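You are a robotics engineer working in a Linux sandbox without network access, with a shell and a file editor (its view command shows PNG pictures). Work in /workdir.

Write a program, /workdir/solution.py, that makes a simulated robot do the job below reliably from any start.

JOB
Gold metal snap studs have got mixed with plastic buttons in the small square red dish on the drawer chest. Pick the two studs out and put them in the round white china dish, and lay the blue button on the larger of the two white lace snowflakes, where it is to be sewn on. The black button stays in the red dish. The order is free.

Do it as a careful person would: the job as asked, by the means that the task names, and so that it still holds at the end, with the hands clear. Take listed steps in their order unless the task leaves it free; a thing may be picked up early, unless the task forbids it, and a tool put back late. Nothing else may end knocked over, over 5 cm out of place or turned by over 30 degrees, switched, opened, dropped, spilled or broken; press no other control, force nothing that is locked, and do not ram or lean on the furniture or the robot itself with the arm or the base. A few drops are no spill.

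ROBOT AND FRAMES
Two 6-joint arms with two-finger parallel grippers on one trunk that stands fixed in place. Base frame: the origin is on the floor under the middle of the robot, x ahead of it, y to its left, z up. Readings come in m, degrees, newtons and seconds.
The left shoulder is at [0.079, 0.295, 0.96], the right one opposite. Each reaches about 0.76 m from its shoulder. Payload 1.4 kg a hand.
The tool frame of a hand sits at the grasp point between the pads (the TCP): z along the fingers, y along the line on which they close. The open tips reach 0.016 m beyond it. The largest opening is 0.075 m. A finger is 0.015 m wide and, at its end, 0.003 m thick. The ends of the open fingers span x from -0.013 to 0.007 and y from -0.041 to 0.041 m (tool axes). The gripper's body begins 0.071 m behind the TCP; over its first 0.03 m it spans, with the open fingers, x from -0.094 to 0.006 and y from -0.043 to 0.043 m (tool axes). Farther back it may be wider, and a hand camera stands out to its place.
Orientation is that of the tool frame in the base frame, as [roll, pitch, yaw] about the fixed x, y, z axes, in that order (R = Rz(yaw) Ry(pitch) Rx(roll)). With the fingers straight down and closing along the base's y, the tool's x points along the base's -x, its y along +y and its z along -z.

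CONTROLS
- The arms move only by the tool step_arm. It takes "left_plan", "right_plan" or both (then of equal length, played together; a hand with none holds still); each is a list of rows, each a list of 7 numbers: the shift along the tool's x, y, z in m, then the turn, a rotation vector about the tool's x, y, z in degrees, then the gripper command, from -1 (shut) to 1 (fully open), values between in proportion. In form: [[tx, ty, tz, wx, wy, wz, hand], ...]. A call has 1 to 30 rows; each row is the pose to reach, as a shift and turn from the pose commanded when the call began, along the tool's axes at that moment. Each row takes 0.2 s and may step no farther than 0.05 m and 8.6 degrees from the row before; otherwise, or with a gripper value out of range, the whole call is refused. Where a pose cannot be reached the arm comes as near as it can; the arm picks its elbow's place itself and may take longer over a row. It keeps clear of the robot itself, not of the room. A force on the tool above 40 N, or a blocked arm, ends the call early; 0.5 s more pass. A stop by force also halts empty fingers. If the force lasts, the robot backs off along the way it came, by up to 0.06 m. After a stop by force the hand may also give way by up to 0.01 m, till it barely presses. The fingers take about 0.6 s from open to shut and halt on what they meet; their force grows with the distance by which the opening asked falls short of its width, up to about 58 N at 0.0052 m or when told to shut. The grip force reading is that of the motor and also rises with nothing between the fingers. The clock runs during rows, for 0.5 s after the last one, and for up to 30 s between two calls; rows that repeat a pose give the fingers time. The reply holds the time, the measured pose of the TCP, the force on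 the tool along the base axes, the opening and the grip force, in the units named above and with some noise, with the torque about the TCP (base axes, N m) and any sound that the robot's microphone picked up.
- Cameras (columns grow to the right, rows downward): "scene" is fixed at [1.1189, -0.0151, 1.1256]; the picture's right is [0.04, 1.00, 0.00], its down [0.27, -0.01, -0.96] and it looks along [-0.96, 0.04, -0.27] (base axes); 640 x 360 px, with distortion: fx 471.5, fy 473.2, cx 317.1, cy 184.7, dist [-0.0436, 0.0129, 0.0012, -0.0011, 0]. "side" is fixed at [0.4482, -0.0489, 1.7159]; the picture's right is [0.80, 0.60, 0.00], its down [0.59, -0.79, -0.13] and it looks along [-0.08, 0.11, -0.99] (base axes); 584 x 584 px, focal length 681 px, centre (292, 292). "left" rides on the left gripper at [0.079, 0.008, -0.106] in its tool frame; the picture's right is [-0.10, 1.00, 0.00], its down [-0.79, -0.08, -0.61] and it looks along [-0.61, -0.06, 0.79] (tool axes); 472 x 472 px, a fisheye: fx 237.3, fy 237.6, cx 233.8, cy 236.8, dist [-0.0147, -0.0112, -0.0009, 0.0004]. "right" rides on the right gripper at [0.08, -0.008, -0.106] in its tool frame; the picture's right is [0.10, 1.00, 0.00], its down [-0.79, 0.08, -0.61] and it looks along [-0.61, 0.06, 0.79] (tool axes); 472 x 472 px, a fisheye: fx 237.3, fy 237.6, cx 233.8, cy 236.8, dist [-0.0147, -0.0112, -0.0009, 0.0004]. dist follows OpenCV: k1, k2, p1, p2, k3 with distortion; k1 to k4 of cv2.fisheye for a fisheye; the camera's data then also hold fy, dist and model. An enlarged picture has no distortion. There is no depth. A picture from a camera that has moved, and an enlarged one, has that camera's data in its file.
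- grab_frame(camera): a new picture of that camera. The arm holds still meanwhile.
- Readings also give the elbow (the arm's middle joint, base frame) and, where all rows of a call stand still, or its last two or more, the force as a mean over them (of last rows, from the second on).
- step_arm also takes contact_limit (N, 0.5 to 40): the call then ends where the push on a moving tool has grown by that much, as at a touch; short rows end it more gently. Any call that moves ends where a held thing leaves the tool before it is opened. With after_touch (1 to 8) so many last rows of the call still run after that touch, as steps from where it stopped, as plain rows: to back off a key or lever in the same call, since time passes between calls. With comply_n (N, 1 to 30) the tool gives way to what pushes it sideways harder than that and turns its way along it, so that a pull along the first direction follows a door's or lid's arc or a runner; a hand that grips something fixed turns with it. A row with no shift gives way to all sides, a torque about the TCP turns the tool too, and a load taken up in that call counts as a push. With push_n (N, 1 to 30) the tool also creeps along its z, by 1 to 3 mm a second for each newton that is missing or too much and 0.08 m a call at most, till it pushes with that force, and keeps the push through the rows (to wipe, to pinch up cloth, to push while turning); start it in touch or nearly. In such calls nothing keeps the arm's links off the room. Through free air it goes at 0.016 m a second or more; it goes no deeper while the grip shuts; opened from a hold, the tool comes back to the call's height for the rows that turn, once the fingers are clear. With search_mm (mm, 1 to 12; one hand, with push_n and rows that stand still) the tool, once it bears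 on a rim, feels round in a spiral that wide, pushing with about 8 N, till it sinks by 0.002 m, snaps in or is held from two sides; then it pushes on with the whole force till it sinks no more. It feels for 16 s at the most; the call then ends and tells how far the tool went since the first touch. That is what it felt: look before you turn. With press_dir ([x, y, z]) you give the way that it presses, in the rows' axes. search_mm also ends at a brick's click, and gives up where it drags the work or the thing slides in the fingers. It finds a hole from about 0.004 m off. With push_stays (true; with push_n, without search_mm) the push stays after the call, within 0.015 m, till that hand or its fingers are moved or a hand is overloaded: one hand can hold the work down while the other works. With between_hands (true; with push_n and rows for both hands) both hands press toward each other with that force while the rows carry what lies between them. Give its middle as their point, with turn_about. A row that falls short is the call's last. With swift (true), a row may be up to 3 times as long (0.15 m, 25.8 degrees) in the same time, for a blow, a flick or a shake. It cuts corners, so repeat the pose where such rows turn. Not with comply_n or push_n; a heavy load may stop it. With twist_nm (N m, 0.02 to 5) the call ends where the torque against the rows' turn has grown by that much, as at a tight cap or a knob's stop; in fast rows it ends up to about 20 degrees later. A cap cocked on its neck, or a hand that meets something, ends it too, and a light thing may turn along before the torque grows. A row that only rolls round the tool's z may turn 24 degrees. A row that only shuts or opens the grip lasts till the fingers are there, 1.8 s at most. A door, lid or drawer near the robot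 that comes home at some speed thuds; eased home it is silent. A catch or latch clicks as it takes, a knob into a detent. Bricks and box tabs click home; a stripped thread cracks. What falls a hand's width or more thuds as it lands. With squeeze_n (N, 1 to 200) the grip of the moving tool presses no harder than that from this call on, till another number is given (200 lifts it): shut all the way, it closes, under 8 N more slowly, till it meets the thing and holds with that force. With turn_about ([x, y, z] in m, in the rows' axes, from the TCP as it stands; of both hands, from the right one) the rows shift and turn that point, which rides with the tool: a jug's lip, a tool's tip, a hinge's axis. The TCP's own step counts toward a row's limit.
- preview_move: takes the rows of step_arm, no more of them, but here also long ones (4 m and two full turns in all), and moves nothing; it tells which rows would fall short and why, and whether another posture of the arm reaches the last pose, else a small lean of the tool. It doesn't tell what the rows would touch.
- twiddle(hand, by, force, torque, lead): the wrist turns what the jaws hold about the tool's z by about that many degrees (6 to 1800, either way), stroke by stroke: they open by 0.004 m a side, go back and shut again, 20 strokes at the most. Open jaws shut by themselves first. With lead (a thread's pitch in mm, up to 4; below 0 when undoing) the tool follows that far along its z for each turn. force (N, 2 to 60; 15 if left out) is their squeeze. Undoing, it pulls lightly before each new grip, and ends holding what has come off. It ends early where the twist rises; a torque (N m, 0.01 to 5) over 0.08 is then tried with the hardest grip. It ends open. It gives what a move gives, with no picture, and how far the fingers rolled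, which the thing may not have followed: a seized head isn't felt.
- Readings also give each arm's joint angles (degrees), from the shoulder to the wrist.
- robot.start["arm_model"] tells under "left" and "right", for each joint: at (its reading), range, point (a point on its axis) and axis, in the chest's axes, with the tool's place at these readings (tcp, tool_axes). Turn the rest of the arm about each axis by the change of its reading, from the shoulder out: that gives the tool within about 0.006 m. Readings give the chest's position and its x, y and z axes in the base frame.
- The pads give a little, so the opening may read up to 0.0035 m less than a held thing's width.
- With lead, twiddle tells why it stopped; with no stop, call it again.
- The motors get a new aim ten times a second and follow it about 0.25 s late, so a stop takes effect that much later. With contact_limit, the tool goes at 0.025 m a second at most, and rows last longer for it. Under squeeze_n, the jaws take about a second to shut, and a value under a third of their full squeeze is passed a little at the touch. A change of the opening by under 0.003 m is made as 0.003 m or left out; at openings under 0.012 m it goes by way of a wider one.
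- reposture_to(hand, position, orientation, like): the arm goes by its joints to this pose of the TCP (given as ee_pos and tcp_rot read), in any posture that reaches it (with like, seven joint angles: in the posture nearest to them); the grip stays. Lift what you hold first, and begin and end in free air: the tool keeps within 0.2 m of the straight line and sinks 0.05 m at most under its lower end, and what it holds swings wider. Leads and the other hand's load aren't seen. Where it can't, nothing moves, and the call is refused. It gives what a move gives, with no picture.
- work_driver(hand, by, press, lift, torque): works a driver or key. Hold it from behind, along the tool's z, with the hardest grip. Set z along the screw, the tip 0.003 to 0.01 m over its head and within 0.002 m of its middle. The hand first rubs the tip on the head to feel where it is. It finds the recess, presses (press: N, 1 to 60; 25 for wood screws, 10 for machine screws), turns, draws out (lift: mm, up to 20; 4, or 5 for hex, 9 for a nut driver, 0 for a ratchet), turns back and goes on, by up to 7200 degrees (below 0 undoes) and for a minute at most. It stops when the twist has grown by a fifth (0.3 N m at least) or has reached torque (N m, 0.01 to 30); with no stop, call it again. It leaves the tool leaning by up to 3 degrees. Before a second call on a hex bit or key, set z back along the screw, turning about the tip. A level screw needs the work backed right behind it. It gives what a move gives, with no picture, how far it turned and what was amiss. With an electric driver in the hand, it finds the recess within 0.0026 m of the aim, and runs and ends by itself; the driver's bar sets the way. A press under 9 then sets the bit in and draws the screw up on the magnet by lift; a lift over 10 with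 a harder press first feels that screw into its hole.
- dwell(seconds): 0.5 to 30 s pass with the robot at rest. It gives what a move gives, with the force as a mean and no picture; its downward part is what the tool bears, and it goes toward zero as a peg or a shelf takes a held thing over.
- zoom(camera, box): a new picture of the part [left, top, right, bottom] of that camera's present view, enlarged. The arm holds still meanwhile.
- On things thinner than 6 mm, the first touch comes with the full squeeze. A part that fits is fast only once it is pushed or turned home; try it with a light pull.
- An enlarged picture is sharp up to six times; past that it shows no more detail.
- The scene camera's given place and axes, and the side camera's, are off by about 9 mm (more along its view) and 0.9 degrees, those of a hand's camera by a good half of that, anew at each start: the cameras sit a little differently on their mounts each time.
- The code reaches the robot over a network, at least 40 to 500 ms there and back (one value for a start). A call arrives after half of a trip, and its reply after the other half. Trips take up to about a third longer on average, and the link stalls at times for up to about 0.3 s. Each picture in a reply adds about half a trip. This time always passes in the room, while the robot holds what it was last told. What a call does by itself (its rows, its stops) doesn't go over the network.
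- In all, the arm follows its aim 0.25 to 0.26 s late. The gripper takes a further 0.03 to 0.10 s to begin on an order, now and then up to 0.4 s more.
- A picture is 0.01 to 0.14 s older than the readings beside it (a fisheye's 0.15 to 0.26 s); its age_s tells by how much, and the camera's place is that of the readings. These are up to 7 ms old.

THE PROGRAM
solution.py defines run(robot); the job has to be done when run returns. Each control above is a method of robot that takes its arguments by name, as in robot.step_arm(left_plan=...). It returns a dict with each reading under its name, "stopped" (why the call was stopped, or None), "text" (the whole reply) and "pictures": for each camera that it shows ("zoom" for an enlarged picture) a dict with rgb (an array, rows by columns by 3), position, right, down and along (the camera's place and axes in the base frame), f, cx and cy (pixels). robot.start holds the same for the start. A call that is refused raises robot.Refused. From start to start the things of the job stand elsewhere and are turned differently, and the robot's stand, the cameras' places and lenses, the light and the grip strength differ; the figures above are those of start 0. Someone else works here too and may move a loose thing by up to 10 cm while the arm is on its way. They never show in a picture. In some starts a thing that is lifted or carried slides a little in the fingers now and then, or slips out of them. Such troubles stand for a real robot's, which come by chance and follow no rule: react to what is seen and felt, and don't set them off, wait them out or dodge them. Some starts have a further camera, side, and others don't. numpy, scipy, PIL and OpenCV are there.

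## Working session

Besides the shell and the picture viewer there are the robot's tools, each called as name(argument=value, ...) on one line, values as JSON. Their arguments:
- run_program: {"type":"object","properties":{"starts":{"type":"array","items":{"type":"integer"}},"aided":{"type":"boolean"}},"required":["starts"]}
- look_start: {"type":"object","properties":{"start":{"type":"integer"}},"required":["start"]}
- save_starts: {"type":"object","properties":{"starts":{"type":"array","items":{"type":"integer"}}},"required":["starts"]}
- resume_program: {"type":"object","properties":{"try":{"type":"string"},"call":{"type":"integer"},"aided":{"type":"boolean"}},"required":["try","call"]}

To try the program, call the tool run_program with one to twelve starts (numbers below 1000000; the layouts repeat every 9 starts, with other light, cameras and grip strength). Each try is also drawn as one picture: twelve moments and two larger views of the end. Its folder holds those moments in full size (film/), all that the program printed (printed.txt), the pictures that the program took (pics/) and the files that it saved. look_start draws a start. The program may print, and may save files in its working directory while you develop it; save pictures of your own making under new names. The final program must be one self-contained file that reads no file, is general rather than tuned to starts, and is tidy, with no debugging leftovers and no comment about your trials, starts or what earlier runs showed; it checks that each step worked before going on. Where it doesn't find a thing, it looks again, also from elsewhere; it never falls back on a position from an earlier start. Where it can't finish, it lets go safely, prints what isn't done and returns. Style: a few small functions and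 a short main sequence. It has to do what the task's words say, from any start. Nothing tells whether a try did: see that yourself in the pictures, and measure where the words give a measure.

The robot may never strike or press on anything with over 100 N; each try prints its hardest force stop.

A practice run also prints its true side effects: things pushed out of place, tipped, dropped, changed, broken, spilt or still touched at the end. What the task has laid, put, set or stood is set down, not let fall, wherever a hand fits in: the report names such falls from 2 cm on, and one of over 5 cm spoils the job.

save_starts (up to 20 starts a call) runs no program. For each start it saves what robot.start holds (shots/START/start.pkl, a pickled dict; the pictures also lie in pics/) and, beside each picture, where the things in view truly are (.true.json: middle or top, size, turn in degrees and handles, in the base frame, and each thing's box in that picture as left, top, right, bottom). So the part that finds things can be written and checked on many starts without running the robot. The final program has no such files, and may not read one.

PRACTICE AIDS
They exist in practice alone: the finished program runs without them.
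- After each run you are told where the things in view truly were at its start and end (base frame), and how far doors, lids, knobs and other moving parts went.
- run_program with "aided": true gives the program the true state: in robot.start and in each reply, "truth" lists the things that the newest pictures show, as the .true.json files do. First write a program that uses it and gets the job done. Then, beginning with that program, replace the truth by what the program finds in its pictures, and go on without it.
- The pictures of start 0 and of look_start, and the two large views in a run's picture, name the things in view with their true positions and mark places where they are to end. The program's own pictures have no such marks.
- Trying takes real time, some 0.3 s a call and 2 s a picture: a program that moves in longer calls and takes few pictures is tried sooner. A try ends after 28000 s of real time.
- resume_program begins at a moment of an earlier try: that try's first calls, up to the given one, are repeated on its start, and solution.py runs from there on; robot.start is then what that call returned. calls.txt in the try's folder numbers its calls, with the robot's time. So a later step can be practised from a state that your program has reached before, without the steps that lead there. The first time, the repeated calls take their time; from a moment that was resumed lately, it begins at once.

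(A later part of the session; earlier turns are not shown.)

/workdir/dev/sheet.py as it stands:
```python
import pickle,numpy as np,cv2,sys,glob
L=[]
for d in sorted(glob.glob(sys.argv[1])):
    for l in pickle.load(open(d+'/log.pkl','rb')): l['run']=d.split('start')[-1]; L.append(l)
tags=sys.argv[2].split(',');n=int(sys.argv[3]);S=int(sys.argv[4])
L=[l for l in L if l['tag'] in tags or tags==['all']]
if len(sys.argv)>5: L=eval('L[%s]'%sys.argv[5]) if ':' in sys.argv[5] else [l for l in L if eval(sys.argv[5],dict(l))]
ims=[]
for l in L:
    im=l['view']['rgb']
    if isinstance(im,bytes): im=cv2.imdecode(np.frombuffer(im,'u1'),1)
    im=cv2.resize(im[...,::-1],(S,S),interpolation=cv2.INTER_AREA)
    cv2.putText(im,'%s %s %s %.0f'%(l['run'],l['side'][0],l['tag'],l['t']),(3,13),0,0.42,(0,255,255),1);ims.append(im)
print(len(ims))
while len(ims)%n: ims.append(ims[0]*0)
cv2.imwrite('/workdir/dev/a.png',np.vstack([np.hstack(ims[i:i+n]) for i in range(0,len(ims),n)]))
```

run_program(starts=[81,86,74,76,80,88])

```text
start 81: the program ran to its end; ended at 280 s after 227 calls; force stops 0; side effects: none; picture: runs/032_start81/film.png
truly, at the start (base frame, m): snap stud middle [0.432, 0.078, 0.766], turned -90.0 degrees; bead dish middle [0.447, -0.167, 0.78], turned -96.0 degrees; snap stud middle [0.432, 0.042, 0.767], turned -90.0 degrees; button middle [0.468, 0.042, 0.766], turned -90.0 degrees; large lace snowflake middle [0.47, 0.241, 0.763], turned -78.0 degrees; button middle [0.468, 0.078, 0.766], turned -90.0 degrees; stud dish middle [0.45, 0.06, 0.766], turned -90.0 degrees; small lace snowflake middle [0.516, 0.145, 0.763], turned -85.0 degrees; christmas stocking middle [0.55, -0.011, 0.762], its own corners [[0.562, 0.219, 0.763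], [0.433, -0.162, 0.761], [0.731, 0.046, 0.763], [0.643, 0.174, 0.764]], 100% lying open; top chest drawer middle [0.568, 0.08, 0.684], slid to 0.0 (shut 0.0, open 0.344); tumbler ruler middle [0.733, 0.201, 0.859], turned -62.0 degrees; quilted placemat middle [0.68, 0.177, 0.761], its own corners [[0.472, 0.325, 0.762], [0.614, -0.054, 0.762], [0.899, 0.032, 0.762], [0.744, 0.41, 0.762]], 100% lying open; wrought easel middle [0.747, 0.204, 0.887], turned -62.0 degrees
truly, at the end (base frame, m): snap stud middle [0.439, -0.169, 0.77], turned -18.0 degrees; bead dish middle [0.447, -0.167, 0.78], turned -96.0 degrees; snap stud middle [0.446, -0.157, 0.771], turned -155.0 degrees; button middle [0.472, 0.243, 0.767], turned -58.0 degrees; large lace snowflake middle [0.47, 0.24, 0.763], turned -78.0 degrees; small lace snowflake middle [0.516, 0.145, 0.763], turned -85.0 degrees; button middle [0.472, 0.079, 0.766], turned -91.0 degrees; lace house middle [0.574, -0.443, 0.813], turned -57.0 degrees; stud dish middle [0.456, 0.062, 0.766], turned -92.0 degrees; table runner middle [0.493, -0.505, 0.746], its own corners [[0.04, -0.328, 0.746], [0.04, -0.69, 0.746], [0.946, -0.69, 0.746], [0.946, -0.312, 0.746]], 100% lying open; lace card middle [0.698, -0.414, 0.819], turned -90.0 degrees; christmas stocking middle [0.55, -0.011, 0.762], its own corners [[0.563, 0.219, 0.763], [0.433, -0.162, 0.761], [0.731, 0.046, 0.763], [0.643, 0.174, 0.764]], 100% lying open; tumbler ruler middle [0.733, 0.201, 0.859], turned -62.0 degrees; top chest drawer middle [0.568, 0.08, 0.684], slid to 0.0 (shut 0.0, open 0.344); quilted placemat middle [0.68, 0.177, 0.761], its own corners [[0.472, 0.325, 0.762], [0.614, -0.054, 0.762], [0.899, 0.032, 0.762], [0.744, 0.41, 0.762]],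 100% lying open; lace bowl middle [0.68, -0.141, 0.778], turned -78.0 degrees
truly, parts that move: top chest drawer slides from 0 (shut) to 344 (open) mm: 0 at the start, 0 to 0 on the way, 0 at the end; second chest drawer slides from 0 (shut) to 344 (open) mm: 0 at the start, 0 to 0 on the way, 0 at the end; third chest drawer slides from 0 (shut) to 344 (open) mm: 0 at the start, 0 to 0 on the way, 0 at the end

start 86: the program ran to its end; ended at 316 s after 221 calls; force stops 0; side effects: none; picture: runs/032_start86/film.png
truly, at the start (base frame, m): snap stud middle [0.432, 0.028, 0.767], turned -90.0 degrees; bead dish middle [0.462, -0.196, 0.78], turned 99.0 degrees; snap stud middle [0.432, -0.008, 0.767], turned -90.0 degrees; button middle [0.468, -0.008, 0.767], turned -90.0 degrees; large lace snowflake middle [0.47, 0.191, 0.763], turned -78.0 degrees; stud dish middle [0.45, 0.01, 0.767], turned -90.0 degrees; button middle [0.468, 0.028, 0.766], turned -90.0 degrees; small lace snowflake middle [0.516, 0.095, 0.763], turned -85.0 degrees; christmas stocking middle [0.55, -0.061, 0.762], its own corners [[0.562, 0.169, 0.763], [0.432, -0.215, 0.766], [0.731, -0.004, 0.763], [0.643, 0.124, 0.764]], 100% lying open; top chest drawer middle [0.568, 0.03, 0.684], slid to 0.0 (shut 0.0, open 0.344)
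truly, at the end (base frame, m): snap stud middle [0.459, -0.196, 0.771], turned -27.0 degrees; bead dish middle [0.462, -0.196, 0.78], turned 99.0 degrees; snap stud middle [0.447, -0.206, 0.771], turned -121.0 degrees; button middle [0.475, 0.191, 0.767], turned -11.0 degrees; large lace snowflake middle [0.47, 0.191, 0.763], turned -78.0 degrees; small lace snowflake middle [0.516, 0.095, 0.763], turned -85.0 degrees; lace house middle [0.574, -0.493, 0.813], turned -57.0 degrees; button middle [0.467, 0.033, 0.766], turned -89.0 degrees; stud dish middle [0.451, 0.016, 0.767], turned -91.0 degrees; table runner middle [0.493, -0.555, 0.746], its own corners [[0.04, -0.378, 0.746], [0.04, -0.74, 0.746], [0.946, -0.74, 0.746], [0.946, -0.362, 0.746]], 100% lying open; christmas stocking middle [0.55, -0.061, 0.762], its own corners [[0.562, 0.169, 0.763], [0.432, -0.215, 0.766], [0.731, -0.004, 0.763], [0.643, 0.124, 0.764]], 100% lying open; lace card middle [0.698, -0.464, 0.819], turned -90.0 degrees; lace bowl middle [0.68, -0.191, 0.778], turned -78.0 degrees
truly, parts that move: top chest drawer slides from 0 (shut) to 344 (open) mm: 0 at the start, 0 to 0 on the way, 0 at the end; second chest drawer slides from 0 (shut) to 344 (open) mm: 0 at the start, 0 to 0 on the way, 0 at the end; third chest drawer slides from 0 (shut) to 344 (open) mm: 0 at the start, 0 to 0 on the way, 0 at the end

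start 74: the program ran to its end; ended at 248 s after 192 calls; force stops 0; side effects: none; picture: runs/032_start74/film.png
truly, at the start (base frame, m): snap stud middle [0.382, 0.028, 0.767], turned -90.0 degrees; bead dish middle [0.408, -0.201, 0.78], turned 67.0 degrees; snap stud middle [0.382, -0.008, 0.767], turned -90.0 degrees; button middle [0.418, -0.008, 0.767], turned -90.0 degrees; large lace snowflake middle [0.42, 0.191, 0.763], turned -78.0 degrees; button middle [0.418, 0.028, 0.766], turned -90.0 degrees; stud dish middle [0.4, 0.01, 0.767], turned -90.0 degrees; small lace snowflake middle [0.466, 0.095, 0.763], turned -85.0 degrees; christmas stocking middle [0.5, -0.061, 0.762], its own corners [[0.512, 0.169, 0.763], [0.381, -0.214, 0.763], [0.681, -0.004, 0.763], [0.593, 0.124, 0.764]], 100% lying open; top chest drawer middle [0.518, 0.03, 0.684], slid to 0.0 (shut 0.0, open 0.344); tumbler ruler middle [0.683, 0.151, 0.859], turned -62.0 degrees; quilted placemat middle [0.63, 0.127, 0.761], its own corners [[0.422, 0.275, 0.762], [0.564, -0.104, 0.762], [0.849, -0.018, 0.762], [0.694, 0.36, 0.762]], 100% lying open; lace bowl middle [0.63, -0.191, 0.778], turned -78.0 degrees; wrought easel middle [0.697, 0.154, 0.887], turned -62.0 degrees; second chest drawer middle [0.518, 0.03, 0.601], slid to 0.0 (shut 0.0, open 0.344); lace house middle [0.524, -0.493, 0.813], turned -57.0 degrees
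truly, at the end (base frame, m): snap stud middle [0.401, -0.203, 0.771], turned -66.0 degrees; bead dish middle [0.408, -0.201, 0.78], turned 67.0 degrees; snap stud middle [0.416, -0.193, 0.771], turned -165.0 degrees; button middle [0.428, 0.189, 0.767], turned -13.0 degrees; large lace snowflake middle [0.42, 0.191, 0.763], turned -78.0 degrees; small lace snowflake middle [0.466, 0.096, 0.763], turned -85.0 degrees; lace house middle [0.524, -0.493, 0.813], turned -57.0 degrees; button middle [0.419, 0.028, 0.766], turned -93.0 degrees; stud dish middle [0.401, 0.013, 0.767], turned -94.0 degrees; table runner middle [0.443, -0.555, 0.746], its own corners [[-0.01, -0.377, 0.746], [-0.01, -0.74, 0.746], [0.896, -0.74, 0.746], [0.896, -0.362, 0.746]], 100% lying open; christmas stocking middle [0.5, -0.061, 0.762], its own corners [[0.513, 0.169, 0.763], [0.381, -0.214, 0.763], [0.681, -0.004, 0.763], [0.593, 0.124, 0.764]], 100% lying open; lace card middle [0.648, -0.464, 0.819], turned -90.0 degrees; lace bowl middle [0.63, -0.191, 0.778], turned -78.0 degrees; tumbler ruler middle [0.683, 0.151, 0.859], turned -62.0 degrees; quilted placemat middle [0.63, 0.127, 0.761], its own corners [[0.422, 0.275, 0.762], [0.564, -0.104, 0.762], [0.849, -0.018, 0.762], [0.694, 0.36, 0.762]], 100% lying open; wrought easel middle [0.697, 0.154, 0.887], turned -62.0 degrees
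truly, parts that move: top chest drawer slides from 0 (shut) to 344 (open) mm: 0 at the start, 0 to 0 on the way, 0 at the end; second chest drawer slides from 0 (shut) to 344 (open) mm: 0 at the start, 0 to 0 on the way, 0 at the end; third chest drawer slides from 0 (shut) to 344 (open) mm: 0 at the start, 0 to 0 on the way, 0 at the end

start 76: the program ran to its end; ended at 203 s after 177 calls; force stops 0; side effects: none; picture: runs/032_start76/film.png
truly, at the start (base frame, m): snap stud middle [0.432, -0.022, 0.767], turned -90.0 degrees; bead dish middle [0.473, -0.259, 0.78], turned -176.0 degrees; snap stud middle [0.432, -0.058, 0.767], turned -90.0 degrees; button middle [0.468, -0.058, 0.767], turned -90.0 degrees; large lace snowflake middle [0.47, 0.141, 0.763], turned -78.0 degrees; stud dish middle [0.45, -0.04, 0.767], turned -90.0 degrees; button middle [0.468, -0.022, 0.766], turned -90.0 degrees; small lace snowflake middle [0.516, 0.045, 0.763], turned -85.0 degrees; christmas stocking middle [0.55, -0.111, 0.762], its own corners [[0.562, 0.119, 0.763], [0.431, -0.266, 0.762], [0.731, -0.054, 0.763], [0.643, 0.074, 0.764]], 100% lying open; top chest drawer middle [0.568, -0.02, 0.684], slid to 0.0 (shut 0.0, open 0.344)
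truly, at the end (base frame, m): snap stud middle [0.479, -0.245, 0.772], turned -81.0 degrees; bead dish middle [0.473, -0.259, 0.78], turned -177.0 degrees; snap stud middle [0.465, -0.259, 0.771], turned -129.0 degrees; button middle [0.473, 0.139, 0.767], turned -21.0 degrees; large lace snowflake middle [0.47, 0.141, 0.763], turned -77.0 degrees; stud dish middle [0.453, -0.036, 0.767], turned -92.0 degrees; christmas stocking middle [0.55, -0.111, 0.762], its own corners [[0.562, 0.119, 0.763], [0.431, -0.265, 0.762], [0.731, -0.054, 0.763], [0.643, 0.074, 0.764]], 100% lying open; button middle [0.47, -0.019, 0.766], turned -91.0 degrees; small lace snowflake middle [0.516, 0.045, 0.763], turned -85.0 degrees; lace house middle [0.574, -0.543, 0.813], turned -57.0 degrees; table runner middle [0.493, -0.605, 0.746], its own corners [[0.04, -0.428, 0.746], [0.04, -0.79, 0.746], [0.946, -0.79, 0.746], [0.946, -0.412, 0.746]], 100% lying open; lace bowl middle [0.68, -0.241, 0.778], turned -78.0 degrees
truly, parts that move: top chest drawer slides from 0 (shut) to 344 (open) mm: 0 at the start, 0 to 0 on the way, 0 at the end; second chest drawer slides from 0 (shut) to 344 (open) mm: 0 at the start, 0 to 0 on the way, 0 at the end; third chest drawer slides from 0 (shut) to 344 (open) mm: 0 at the start, 0 to 0 on the way, 0 at the end; fourth chest drawer slides from 0 (shut) to 344 (open) mm: -0 at the start, -0 to -0 on the way, -0 at the end

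start 80: the program ran to its end; ended at 233 s after 184 calls; force stops 0; side effects: none; picture: runs/032_start80/film.png
truly, at the start (base frame, m): snap stud middle [0.432, -0.022, 0.766], turned -90.0 degrees; bead dish middle [0.464, -0.243, 0.78], turned -82.0 degrees; snap stud middle [0.432, -0.058, 0.767], turned -90.0 degrees; button middle [0.468, -0.058, 0.766], turned -90.0 degrees; large lace snowflake middle [0.47, 0.141, 0.763], turned -78.0 degrees; stud dish middle [0.45, -0.04, 0.766], turned -90.0 degrees; button middle [0.468, -0.022, 0.766], turned -90.0 degrees; small lace snowflake middle [0.516, 0.045, 0.763], turned -85.0 degrees; christmas stocking middle [0.55, -0.111, 0.762], its own corners [[0.562, 0.119, 0.763], [0.43, -0.266, 0.762], [0.731, -0.054, 0.763], [0.643, 0.074, 0.764]], 100% lying open; top chest drawer middle [0.568, -0.02, 0.684], slid to 0.0 (shut 0.0, open 0.344)
truly, at the end (base frame, m): snap stud middle [0.465, -0.229, 0.771], turned -78.0 degrees; bead dish middle [0.464, -0.243, 0.78], turned -82.0 degrees; snap stud middle [0.459, -0.247, 0.771], turned -127.0 degrees; button middle [0.466, 0.141, 0.767], turned -21.0 degrees; large lace snowflake middle [0.47, 0.141, 0.763], turned -78.0 degrees; stud dish middle [0.452, -0.039, 0.767], turned -92.0 degrees; christmas stocking middle [0.55, -0.111, 0.762], its own corners [[0.562, 0.119, 0.763], [0.43, -0.266, 0.762], [0.731, -0.054, 0.763], [0.643, 0.074, 0.764]], 100% lying open; button middle [0.469, -0.023, 0.766], turned -91.0 degrees; small lace snowflake middle [0.516, 0.045, 0.763], turned -85.0 degrees; lace house middle [0.574, -0.543, 0.813], turned -57.0 degrees; table runner middle [0.493, -0.605, 0.746], its own corners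 [[0.04, -0.428, 0.746], [0.04, -0.79, 0.746], [0.946, -0.79, 0.746], [0.946, -0.412, 0.746]], 100% lying open; lace bowl middle [0.68, -0.241, 0.778], turned -78.0 degrees; lace card middle [0.698, -0.514, 0.819], turned -90.0 degrees
truly, parts that move: top chest drawer slides from 0 (shut) to 344 (open) mm: 0 at the start, 0 to 0 on the way, 0 at the end; second chest drawer slides from 0 (shut) to 344 (open) mm: 0 at the start, 0 to 0 on the way, 0 at the end; third chest drawer slides from 0 (shut) to 344 (open) mm: 0 at the start, 0 to 0 on the way, 0 at the end

start 88: the program ran to its end; ended at 205 s after 192 calls; force stops 0; side effects: none; picture: runs/032_start88/film.png
truly, at the start (base frame, m): snap stud middle [0.382, -0.022, 0.767], turned -90.0 degrees; bead dish middle [0.412, -0.277, 0.779], turned 5.0 degrees; snap stud middle [0.382, -0.058, 0.767], turned -90.0 degrees; button middle [0.418, -0.058, 0.767], turned -90.0 degrees; large lace snowflake middle [0.42, 0.141, 0.763], turned -78.0 degrees; stud dish middle [0.4, -0.04, 0.767], turned -90.0 degrees; button middle [0.418, -0.022, 0.766], turned -90.0 degrees; small lace snowflake middle [0.466, 0.045, 0.763], turned -85.0 degrees; christmas stocking middle [0.5, -0.111, 0.762], its own corners [[0.512, 0.119, 0.763], [0.382, -0.266, 0.761], [0.681, -0.054, 0.763], [0.593, 0.074, 0.764]], 100% lying open; lace bowl middle [0.63, -0.241, 0.778], turned -78.0 degrees; top chest drawer middle [0.518, -0.02, 0.684], slid to 0.0 (shut 0.0, open 0.344); lace house middle [0.524, -0.543, 0.813], turned -57.0 degrees; quilted placemat middle [0.63, 0.077, 0.761], its own corners [[0.422, 0.225, 0.762], [0.564, -0.154, 0.762], [0.849, -0.068, 0.762], [0.694, 0.31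, 0.762]], 100% lying open; tumbler ruler middle [0.683, 0.101, 0.859], turned -62.0 degrees; lace card middle [0.648, -0.514, 0.819], turned -90.0 degrees
truly, at the end (base frame, m): snap stud middle [0.395, -0.285, 0.77], turned -94.0 degrees; bead dish middle [0.412, -0.277, 0.779], turned 5.0 degrees; snap stud middle [0.41, -0.29, 0.77], turned -167.0 degrees; button middle [0.425, 0.138, 0.767], turned -21.0 degrees; large lace snowflake middle [0.42, 0.141, 0.763], turned -78.0 degrees; christmas stocking middle [0.5, -0.111, 0.762], its own corners [[0.512, 0.119, 0.763], [0.382, -0.266, 0.761], [0.681, -0.054, 0.763], [0.593, 0.074, 0.764]], 100% lying open; stud dish middle [0.404, -0.034, 0.767], turned -90.0 degrees; small lace snowflake middle [0.466, 0.045, 0.763], turned -85.0 degrees; button middle [0.42, -0.018, 0.766], turned -90.0 degrees; lace house middle [0.524, -0.543, 0.813], turned -57.0 degrees; lace bowl middle [0.63, -0.241, 0.778], turned -78.0 degrees; lace card middle [0.648, -0.514, 0.819], turned -90.0 degrees; table runner middle [0.443, -0.605, 0.746], its own corners [[-0.01, -0.427, 0.746], [-0.01, -0.79, 0.746], [0.896, -0.79, 0.746], [0.896, -0.412, 0.746]], 100% lying open; tumbler ruler middle [0.683, 0.101, 0.859], turned -62.0 degrees; quilted placemat middle [0.63, 0.077, 0.761], its own corners [[0.422, 0.225, 0.762], [0.564, -0.154, 0.762], [0.849, -0.068, 0.762], [0.694, 0.31, 0.762]], 100% lying open
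truly, parts that move: top chest drawer slides from 0 (shut) to 344 (open) mm: 0 at the start, 0 to 0 on the way, 0 at the end; second chest drawer slides from 0 (shut) to 344 (open) mm: 0 at the start, 0 to 0 on the way, 0 at the end; third chest drawer slides from 0 (shut) to 344 (open) mm: 0 at the start, 0 to 0 on the way, 0 at the end
```

```bash
cd /workdir; cp dev/final.py solution.py; r=$(ls runs | tail -1 | cut -c1-3); for d in runs/${r}_*; do echo $d; grep -E "left table" -A9 $d/brief.txt | tail -n +2 | sed -E 's/rel z/down/g; s/stopped in row . \([a-z]* hand\): //g; s/\| LOST[^|]*//g' | cut -c1-230;  grep -A5 "holds_blue want" $d/notes.txt | grep want | sed -E 's/ F .*//' | head -3; done; python dev/sheet.py "runs/${r}_*" holds_blue 7 180 't>0'
```

```text
runs/032_start74
    t180 loose [415.1  -1.  767.2] | r0.1 yaw-60 lean2 b6 op29 | z760.4 | shut g20.9 | rel [ 9.  -0.5  2. ] g20.9 | blue True | carry [418.6 205.1 761.5] g20.7 | down763.0 F1.9 | n=1 | n=1
l 214.5 holds_blue want [-16.8  16.2   0. ] moved [-12.6  13.4   6.1] at [408.6  32.1 786.1]
l 216.8 carry want [ 2. 56. -5.] moved [ 1.2 56.2 -9. ] at [409.8  88.3 777.1]
l 218.5 rise want [ 0.4 -0.3  3.4] moved [1.1 0.3 1.9] at [410.9  88.6 779. ]
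runs/032_start76
    t149 loose [474.9 -60.6 769. ] | r0.2 yaw-50 lean24 b3 op30 | z766.6 | shut g20.6 | rel [3.2 0.9 2. ] g20.6 | blue True | carry [474.8 138.5 767.3] g20.6 | down767.8 F1.9 | n=1 | n=1
l 176.3 holds_blue want [-19.   17.5   0. ] moved [-18.4  16.5  -1. ] at [454.  -35.9 789.3]
l 178.0 carry want [ 6.9 58.8 -3.1] moved [ 7.5 57.6 -2.6] at [461.4  21.7 786.8]
l 180.0 carry want [ 6.7 59.4 -0.5] moved [ 5.9 59.3 -0.5] at [467.3  81.  786.2]
runs/032_start80
    t169 loose [458.7 -83.5 771.6] | r0.3 yaw-50 lean24 b3 op29 | z771.9 | shut g20.7 | rel [2.  0.4 2. ] g20.7 | blue True | carry [458.8 125.  772.9] g20.7 | down773.5 F0.7 | n=1 | n=1
l 201.3 holds_blue want [-21.6  19.4   0. ] moved [-22.5  18.8  -0.9] at [431.5 -56.9 799.1]
l 203.1 carry want [ 7.8 45.  -5. ] moved [ 5.4 42.9 -4. ] at [436.9 -14.  795.2]
l 205.3 carry want [ 8.6 45.7 -3.3] moved [ 8.5 45.3 -1.9] at [445.4  31.3 793.3]
runs/032_start81
    t173 loose [469.3  43.6 763.6] | r0.1 yaw-60 lean2 b5 op29 | z766.5 | shut g20.6 | rel [ 2.3 -0.2  2. ] g20.6 | blue True | STOP 209.4 carry the held thing left  [457.  193.9 786.9] | carry None g0.0 | n=0 | 
    t223 loose [454.4 182.  763.2] | r0.0 yaw0 lean2 b5 op31 | z761.5 | shut g20.6 | rel [ 5.1 -0.3  2. ] g20.6 | blue True | carry [463.3 243.9 767.2] g20.6 | down766.2 F0.7 | n=1 | n=1
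l 202.0 holds_blue want [-23.4  18.5   0. ] moved [-25.   18.4   2.4] at [441.8  60.  789.9]
l 204.0 carry want [ 5.6 45.5 -3.7] moved [ 4.7 44.7 -6.3] at [446.5 104.7 783.7]
l 206.5 carry want [ 5.9 45.7  2.5] moved [ 4.5 45.2  3.2] at [451.  150.  786.9]
runs/032_start86
    t243 loose [478.2  -2.1 768.2] | r0.1 yaw-60 lean8 b5 op29 | z763.8 | shut g20.6 | rel [7.4 1.4 2. ] g20.6 | blue True | carry [478.  196.8 765.2] g20.6 | down766.4 F1.2 | n=1 | n=1
l 281.9 holds_blue want [-18.7  16.3   0. ] moved [-16.2  13.4   2.5] at [460.1  26.3 786.7]
l 284.4 carry want [ 5.6 56.2 -2.6] moved [ 4.1 56.3 -1.5] at [464.2  82.7 785.3]
l 287.1 carry want [ 5.9 57.5 -1.1] moved [ 6.1 55.7 -0.9] at [470.2 138.3 784.3]
runs/032_start88
    t151 loose [420.8 -57.5 768.2] | r0.1 yaw-50 lean4 b7 op30 | z763.7 | shut g20.7 | rel [9.4 1.4 2. ] g20.7 | blue True | carry [418.9 143.6 764.8] g20.7 | down767.1 F2.1 | n=1 | n=1
l 178.9 holds_blue want [-18.7  16.5   0. ] moved [-18.3  18.1   0. ] at [401.7 -25.1 787.9]
l 180.5 carry want [ 6.  56.2 -4.1] moved [ 5.4 53.4 -3.5] at [407.1  28.3 784.4]
l 182.5 carry want [ 4.9 57.1 -0.6] moved [ 5.8 56.4  0.2] at [412.9  84.7 784.6]
7
```

```bash
cd /workdir && cmp solution.py dev/final.py && echo same && wc -l solution.py && ls runs | tail -12
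```

```text
same
829 solution.py
029_start90
029_start91
030_start83
030_start86
030_start88
031_start86
032_start74
032_start76
032_start80
032_start81
032_start86
032_start88
```

```bash
cd /workdir && sed -n 1,420p solution.py
```

```text
"""Put the two gold studs in the white dish and lay the blue button on the large snowflake.

Each hand finds things with its own camera and steers by it, so the errors of the arm's
readings cancel out. The red dish is called the tray here, and the white dish the bowl.
Lengths are in metres, angles in degrees.
"""
from collections import namedtuple

import cv2
import numpy as np
from scipy.optimize import least_squares
from scipy.spatial.transform import Rotation

UP = np.array([0.0, 0.0, 1.0])
TIP = np.array([0.005, 0.0, 0.016])  # the corner of the fingers' ends that the camera sees, in tool axes
WRIST = np.array([0.005, 0.0, -0.19])  # the point about which the hand sags
TIP_WIDTH, TIP_THICKNESS, MAX_GAP, SQUEEZE = 0.012, 0.003, 0.075, 15
FINGER = np.array([(0.12 * up, 0, -up) for up in (0.04, 0.03, 0.007, 0.004, 0)] + [(-TIP_WIDTH / 2, 0, 0)]
                  + [(-TIP_WIDTH - up, 0, -up) for up in (0, 0.004, 0.007, 0.02, 0.035)])  # outline from TIP
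TRAY_HALF, TRAY_CORNER, TRAY_WALL = 0.0385, 0.011, 0.003
BOWL_RADIUS, FLAKE_RADIUS = 0.059, 0.069
CLOTH, TRAY_OUTLINE = 0.003, 0.01  # heights above the chest's top
CREAM = np.array([1.0, 1.01, 0.95])  # the colour of the chest's top

Spot = namedtuple("Spot", "score centre yaw", defaults=(0.0,))  # a score from 1 on is a sure find
Item = namedtuple("Item", "name colour radius least_gap edge")  # edge: height of its rim
Place = namedtuple("Place", "name find radius floor rim")  # heights above the chest's top
Grasp = namedtuple("Grasp", "risk yaw lean offset opening")  # offset: from the item to the fingertips


class NotFound(Exception):
    """Something that the job needs is nowhere to be seen."""


# ---------------------------------------------------------------- geometry

def spin(yaw):
    return Rotation.from_euler("z", yaw, degrees=True).as_matrix()


def ahead(yaw):
    return spin(yaw)[:, 0]


def attitude(yaw, lean):
    """Tool axes with the fingers down and their tips leaning ahead along yaw."""
    return Rotation.from_euler("yz", [180 - lean, yaw], degrees=True).as_matrix()


def flat(vectors):
    """Horizontal length."""
    return np.linalg.norm(vectors[..., :2], axis=-1)


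def at_height(point, z):
    return np.r_[point[:2], z]


def grid(half, step=0.001):
    """A level grid of points, reaching half steps each way."""
    x, y = np.mgrid[-half:half + 1, -half:half + 1] * step
    return np.dstack([x, y, 0 * x])


def beyond_tray(points, centre, yaw):
    """How far points lie outside the tray's outline; negative inside it."""
    over = abs(((points - centre) @ spin(yaw))[..., :2]) - (TRAY_HALF - TRAY_CORNER)
    return flat(np.maximum(over, 0)) + np.minimum(over.max(-1), 0) - TRAY_CORNER


class View:
    """An undistorted picture, the pose of the camera that took it and the point it was aimed at."""

    def __init__(self, picture, place, axes, aim):
        self.rgb, self.f, self.c = picture["rgb"], picture["f"], np.array([picture["cx"], picture["cy"]])
        self.place, self.axes, self.aim = place, axes, aim

    def rays(self, pixels):
        return np.c_[(pixels - self.c) / self.f, np.ones(len(pixels))] @ self.axes.T

    def from_above(self, centre, half=200, step=0.001):
        """The picture redrawn as a map of the level plane round a point, and each map pixel's place."""
        points = centre + grid(half, step)
        local = (points - self.place) @ self.axes
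        pixels = self.c + self.f * local[..., :2] / np.maximum(local[..., 2:], 1e-3)
        return cv2.remap(self.rgb, pixels.astype("f4"), None, cv2.INTER_CUBIC), points


# ---------------------------------------------------------------- the arms

class Hand:
    """One arm with its gripper, its camera and what that camera has found."""

    def __init__(self, robot, side):
        self.robot, self.side, self.reply = robot, side, robot.start
        self.model, self.lens = robot.start["arm_model"][side], robot.start["pictures"][side]
        self.chest = np.array(robot.start["chest position"])
        self.pivot = self.chest + self.model["point"][0]
        tcp, axes = self.reading()
        self.eye = axes.T @ (self.lens["position"] - tcp) - TIP
        self.eye_axes = axes.T @ np.array([self.lens[k] for k in ("right", "down", "along")]).T
        self.gains = colour_gains(self.lens["rgb"])
        self.sag, self.opening, self.took_at = np.eye(3), MAX_GAP, None
        self.table, self.known = self.chest[2] - 0.2, {}  # calibrate() measures the table's height

    def read(self, name):
        return np.array(self.reply[f"{self.side}_{name}"])

    def reading(self):
        return self.read("ee_pos"), Rotation.from_euler("xyz", self.read("tcp_rot"), degrees=True).as_matrix()

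    def bearing(self, point):
        return np.degrees(np.arctan2(point[1] - self.pivot[1], point[0] - self.pivot[0]))

    def error(self, point):
        """The turn from the read to the true tool axes; it swings round with the shoulder."""
        heading = spin(self.bearing(point))
        return heading @ self.sag @ heading.T

    def lever(self, point, axes):
        """The way from the read TCP to the true fingertips, for these read tool axes."""
        return axes @ WRIST + self.error(point) @ axes @ (TIP - WRIST)

    @property
    def tip(self):
        return self.reading()[0] + self.lever(*self.reading())

    @property
    def axes(self):
        return self.error(self.tip) @ self.reading()[1]

    @property
    def gap(self):
        return float(self.read("finger_gap"))

    @property
    def holds(self):
        return self.opening == 0 and self.gap > 0.0012

    def in_tray(self, point):
        return beyond_tray(point, *self.known[TRAY][1:]) < 0

    def move(self, tip=None, axes=None, opening=None, pace=0.03, rest=1, **options):
        """Go straight to a pose of the fingertips; what is left out stays as it is."""
        tcp, now = self.reading()
        tip = self.tip if tip is None else tip
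        then = now if axes is None else self.error(tip).T @ axes
        self.opening = self.opening if opening is None else opening
        shift = now.T @ (tip - self.lever(tip, then) - tcp)
        turn = Rotation.from_matrix(now.T @ then).as_rotvec(degrees=True)
        count = min(30 - rest, 1 + int(max(np.linalg.norm(shift) / pace, np.linalg.norm(turn) / 7)))
        rows = [np.r_[np.r_[shift, turn] * min(1, row / count), 2 * self.opening / MAX_GAP - 1].tolist()
                for row in range(1, count + rest + 1)]
        self.reply = self.robot.step_arm(**{f"{self.side}_plan": rows}, **options)

    def chain(self, angles):
        """Fingertips, read tool axes and Jacobian at these joint angles."""
        turn, shift, axes, points = np.eye(3), self.chest, [], []
        for axis, point, angle in zip(self.model["axis"], self.model["point"], angles - self.model["at"]):
            axes.append(turn @ axis)
            points.append(turn @ point + shift)
            turn = turn @ Rotation.from_rotvec(np.multiply(axis, angle), degrees=True).as_matrix()
            shift = points[-1] - turn @ point
        tcp, tool = turn @ self.model["tcp"] + shift, turn @ np.transpose(self.model["tool_axes"])
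        tip = tcp + self.lever(tcp, tool)
        return tip, tool, np.c_[np.cross(axes, tip - points), axes].T

    def reaches(self, tip, axes):
        angles, axes = self.read("joint angles"), self.error(tip).T @ axes
        low, high = np.transpose(self.model["range"])
        margin = np.array([3, 3, 0, 15, 3, 3, 3])
        for _ in range(12):
            there, tool, jacobian = self.chain(angles)
            miss = np.r_[tip - there, Rotation.from_matrix(axes @ tool.T).as_rotvec()]
            if np.linalg.norm(miss) < 1e-3:
                return True
            step = np.clip(np.degrees(np.linalg.pinv(jacobian) @ miss), -25, 25)
            angles = np.clip(angles + step, low + margin, high - margin)
        return False

    def swing(self, shift):
        """How the tool turns when only three joints make a shift."""
        jacobian = self.chain(self.read("joint angles"))[2][:, [0, 1, 4]]
        return Rotation.from_rotvec(jacobian[3:] @ np.linalg.solve(jacobian[:3], shift)).as_matrix()

    def nudge(self, shift, **options):
        """Shift the fingertips with three joints only, so that the others' friction stays out of it."""
        self.move(self.tip + shift, self.error(self.tip + shift) @ self.swing(shift) @ self.reading()[1], **options)

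    def zoom(self, box, aim):
        picture = self.robot.zoom(camera=self.side, box=[int(edge) for edge in box])["pictures"]["zoom"]
        picture = dict(picture, rgb=np.minimum(picture["rgb"] * self.gains, 255).astype("u1"))
        return View(picture, self.tip + self.axes @ self.eye, self.axes @ self.eye_axes, aim)

    def look(self, point, around):
        """An enlarged picture of what lies that far around a point."""
        ray = self.eye_axes.T @ (self.axes.T @ (point - self.tip) - self.eye)
        offset = self.lens["f"] * np.arctan2(flat(ray), ray[2]) * ray[:2] / max(flat(ray), 1e-9)
        half = np.clip(self.lens["f"] * around / np.linalg.norm(ray), 40, 120)
        middle = np.clip(offset + [self.lens["cx"], self.lens["cy"]], half, len(self.lens["rgb"]) - half)
        return self.zoom([*(middle - half), *(middle + half)], point)


# ---------------------------------------------------------------- finding things in a picture

def colour_gains(rgb):
    """The factors that undo a camera's colour cast, judged by the palest part of its picture."""
    pale = np.median(rgb[rgb.min(2) >= bright(rgb.min(2))], 0) / CREAM
    return pale.max() / pale


def blur(image, sigma):
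    return cv2.GaussianBlur(image.astype("f4"), (0, 0), sigma)


def chroma(rgb):
    smooth = blur(rgb, 1)
    return np.moveaxis(smooth / (smooth.sum(2, keepdims=True) + 15), 2, 0)


def bright(image):
    """The level of a picture's bright parts; what lay outside the camera's view is left out."""
    return np.percentile(np.append(image[image > 0], 1), 90)


def red(rgb):
    r, g, b = chroma(rgb)
    return (r - g > 0.13) & (b - g > -0.03)


def gold(rgb):
    """Not a plain mask: the bright yellow of metal counts for more than the dull one of cloth."""
    r, g, b = chroma(rgb)
    glint = (rgb[..., :2].min(2) > 225) & (g - b > 0.02)
    mask = ((g - b > 0.09) & (r > 1.03 * g)) | (glint & (glint.mean() < 0.025))
    shine = (blur(rgb[..., 0], 1) - blur(rgb[..., 2], 1)) / bright(rgb)
    return mask * np.clip(shine / 0.4, 0.55, 1)


def blue(rgb):
    r, g, b = chroma(rgb)
    return (b - r > 0.08) & (b - g > 0.06)


def colourless(rgb):
    return np.ptp(chroma(rgb), axis=0) < 0.08


def white(rgb):
    light = blur(rgb.min(2), 1)
    return colourless(rgb) & (light > 0.5 * bright(light))


def mean_over(image, weights):
    kernel = (weights / (abs(weights).sum() + 1e-9)).astype("f4")
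    return cv2.filter2D(image.astype("f4"), -1, kernel, borderType=cv2.BORDER_CONSTANT)


def peak(scores, points, yaw=0.0):
    index = np.unravel_index(scores.argmax(), scores.shape)
    return Spot(float(scores[index]), points[index], yaw)


def best(spots):
    return max(spots, key=lambda spot: spot.score, default=None)


def edges(image, faint):
    """Colour edges as complex numbers: the angle is twice the edge's, the size tends to 1 above faint."""
    light = np.log(blur(image, 1) + 8)
    dx, dy = np.gradient(light - 0.6 * light.mean(2, keepdims=True), axis=(0, 1))
    return ((dx + 1j * dy) ** 2).sum(2) / ((dx ** 2 + dy ** 2).sum(2) + faint ** 2)


def follows(edge, beyond, width):
    """For each pixel, how well the edges round it follow an outline, given as the distance beyond it."""
    dx, dy = np.gradient(beyond)
    outline = np.exp(2j * np.arctan2(dy, dx) - (beyond / width) ** 2)
    return sum(mean_over(part(edge), part(outline)) * abs(part(outline)).sum()
               for part in (np.real, np.imag)) / abs(outline).sum()


def match_tray(view, guess, half, rises, turns):
    """The best match, near a guess, of the tray's outline: its rim and the foot of the wall facing the camera."""
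    around, spots = grid(60), []
    foot = 0.007 * (view.place - guess.centre) / (view.place - guess.centre)[2]
    maps = [view.from_above(guess.centre + 0.001 * up * UP, half) for up in rises]
    maps = [(edges(image, 0.1), red(image), points) for image, points in maps]
    for yaw in np.add(guess.yaw, turns):
        beyond = np.minimum(beyond_tray(around, 0, yaw), beyond_tray(around, foot, yaw))
        for edge, mask, points in maps:
            redness = mean_over(mask, abs(beyond + 0.006) < 0.004)
            spots.append(peak(follows(edge, beyond, half * 1e-5) * redness / 0.42, points, yaw))
    return best(spots)


def find_tray(view, table):
    """A red rounded square, matched from coarse to fine. Its size in the picture also gives its height."""
    spot = match_tray(view, Spot(0, at_height(view.aim, table + TRAY_OUTLINE)), 200, (-12, 0, 12), range(0, 90, 10))
    spot = match_tray(view, spot, 100, (-5, 0, 5), range(-6, 7, 2))
    return match_tray(view, spot, 80, range(-7, 8), (0,))


def find_bowl(view, table):
    """A round edge of the bowl's size with plain white inside it."""
    image, points = view.from_above(at_height(view.aim, table + BOWL.rim))
    edge, beyond = edges(image, 0.007), flat(grid(70)) - BOWL_RADIUS
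    rim = np.max([follows(edge, beyond + play, 0.002) for play in (-0.003, 0, 0.003)], 0)
    return peak(rim * mean_over(white(image), abs(beyond + 0.02) < 0.012) ** 2 / 0.42, points)


def find_flake(view, table):
    """White lace that looks the same after a quarter turn, out to the large snowflake's radius."""
    image, points = view.from_above(at_height(view.aim, table + CLOTH))
    light = np.log(image.min(2) + 15.0)
    lace = np.pad(blur(np.tanh((blur(light, 0.7) - blur(light, 3)) / 0.08), 0.7), 70)
    size, alike = len(image), 0
    offsets = [(u, v) for u in range(1, 70, 2) for v in range(1, 70, 2)
               if 0.36 < np.hypot(u, v) * 0.001 / FLAKE_RADIUS < 0.9]
    for u, v in offsets:
        a, b, c, d = (lace[70 + i:70 + i + size, 70 + j:70 + j + size] for i, j in ((u, v), (-v, u), (-u, -v), (v, -u)))
        alike += (a + c) * (b + d) / len(offsets)
    return peak(alike * mean_over(white(image), flat(grid(40)) < 0.04) / 0.4, points)


def find_items(view, item, z):
    """Patches of an item's colour and size that stand out from their surroundings, the clearest first."""
    image, points = view.from_above(at_height(view.aim, z))
    mask, out = item.colour(image), flat(grid(25)) / item.radius
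    scores, spots = (mean_over(mask, out < 1) - mean_over(mask, abs(out - 1.7) < 0.4)) / 0.65, []
    while scores.max() > 0.3:
        spots.append(peak(scores, points))
        scores[flat(points - spots[-1].centre) < 1.6 * item.radius] = 0
    return spots


def measure_item(view, item, guess, within):
    """The item near a guess, placed exactly by its round edge and its colour."""
    step = 0.00025
    image, points = view.from_above(guess, 64 + int(within / step), step)
    edge, mask = edges(image, 0.03), item.colour(image)
    out, off = flat(grid(64, step)) / item.radius, flat(points - guess)
    rim = np.max([follows(edge, out - size, 0.05) for size in (0.95, 1, 1.05, 1.1)], 0)
    inside, outside = mean_over(mask, out < 1), mean_over(mask, abs(out - 1.35) < 0.15)
    scores = rim * np.minimum(1.8, 0.9 + 3 * inside) + 1.2 * (inside - outside) - 15 * off
    return peak(scores * (off < within), points)


def shows_post(view, centre):
    return abs(edges(view.from_above(centre, 10, 0.0003)[0], 0.05)).mean() > 0.3


def stretch(view, item, centre):
    """How oval an item looks, as a complex number whose angle is twice that of the long axis."""
    image, points = view.from_above(centre, 36, 0.0005)
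    weights, spread = item.colour(image) + 1e-9, points @ [1, 1j, 0]
    spread -= np.average(spread, weights=weights)
    return (weights * spread ** 2).sum() / (weights * abs(spread) ** 2).sum()


def clear_patch(hand, view, place):
    """The offset from a place's middle to where an item is best put: in a dish, a bare part of its floor."""
    if place is FLAKE:
        return np.zeros(3)
    colour, room, within = (white, 0.012, 0.016) if place is BOWL else (red, 0.018, 0.024)
    image = view.from_above(at_height(hand.known[place].centre, hand.table + place.floor), 45)[0]
    bare = mean_over(colour(image), flat(grid(18)) < room)
    return peak((bare - 5 * flat(grid(45))) * (flat(grid(45)) < within), grid(45)).centre


def count_on(hand, view, item, place):
    spots = find_items(view, item, hand.table + place.floor)
    return sum(flat(spot.centre - hand.known[place].centre) < place.radius for spot in spots)


STUD = Item("stud", gold, 0.0065, 0.003, 0.0007)
UPTURNED = STUD._replace(edge=0.0035)  # standing on its post
BLUE = Item("blue button", blue, 0.0107, 0.0015, 0.002)
STANDING = BLUE._replace(edge=0.009)  # on its rim
BLACK = BLUE._replace(name="black button", colour=colourless)
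TRAY = Place("red dish", find_tray, 0.04, 0.006, 0.013)
BOWL = Place("white dish", find_bowl, 0.045, 0.009, 0.04)
FLAKE = Place("large snowflake", find_flake, 0.03, 0.007, 0.003)


# ---------------------------------------------------------------- calibration

def find_eye(hand, views):
    """The camera's place on the gripper, from the fingertips: they stay dark while the background changes."""
    light = blur(np.max([view.rgb.max(2) for view in views], 0), 0.8)
    shade = np.median([light[-30:, :30], light[-30:, -30:]])
    dark = (light < shade + 0.4 * (np.median(light) - shade)).astype("u1")
    labels = cv2.connectedComponents(cv2.morphologyEx(dark, cv2.MORPH_OPEN, np.ones((3, 3))))[1]
    tips = []
    for corner in (labels[-30:, :30], labels[-30:, -30:]):
        rows, columns = np.nonzero(labels == np.bincount(corner[corner > 0], minlength=1).argmax())
        tips.append([columns[rows < rows.min() + views[-1].f / 75].mean(), rows.min()])
    rays = views[-1].rays(np.array(tips)) @ hand.axes
    rays /= rays[:, 2:]
    eye = -rays.mean(0) * (hand.gap + TIP_THICKNESS) / max(np.linalg.norm(rays[0] - rays[1]), 0.01)
    abreast = abs(rays[0, 0] - rays[1, 0]) < 0.06 * abs(rays[0, 1] - rays[1, 1])
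    return eye if abreast and np.linalg.norm(eye - hand.eye) < 0.04 else None


def shared_points(views, z):
    """For pairs of views, where on the plane z each of them sees the same features of the table."""
    sift, features, pairs = cv2.SIFT_create(contrastThreshold=0.02), [], []
    for i, view in enumerate(views):
        image, points = view.from_above(at_height(view.aim, z))
        keys, codes = sift.detectAndCompute(image, cv2.erode(image.max(2), np.ones((15, 15))))
        if len(keys) < 15:
            continue
        places = points[0, 0] + [[key.pt[1] * 0.001, key.pt[0] * 0.001, 0] for key in keys]
        for j, other_places, other_codes in features:
            matches = [a for a, b in cv2.BFMatcher().knnMatch(codes, other_codes, k=2) if a.distance < 0.7 * b.distance]
            if len(matches) >= 20:
                here, there = places[[m.queryIdx for m in matches]], other_places[[m.trainIdx for m in matches]]
                level = cv2.findHomography(here[:, :2], there[:, :2], cv2.RANSAC, 0.002)[1].ravel() > 0
                pairs.append((i, here[level], j, there[level]))
        features.append((i, places, codes))
```

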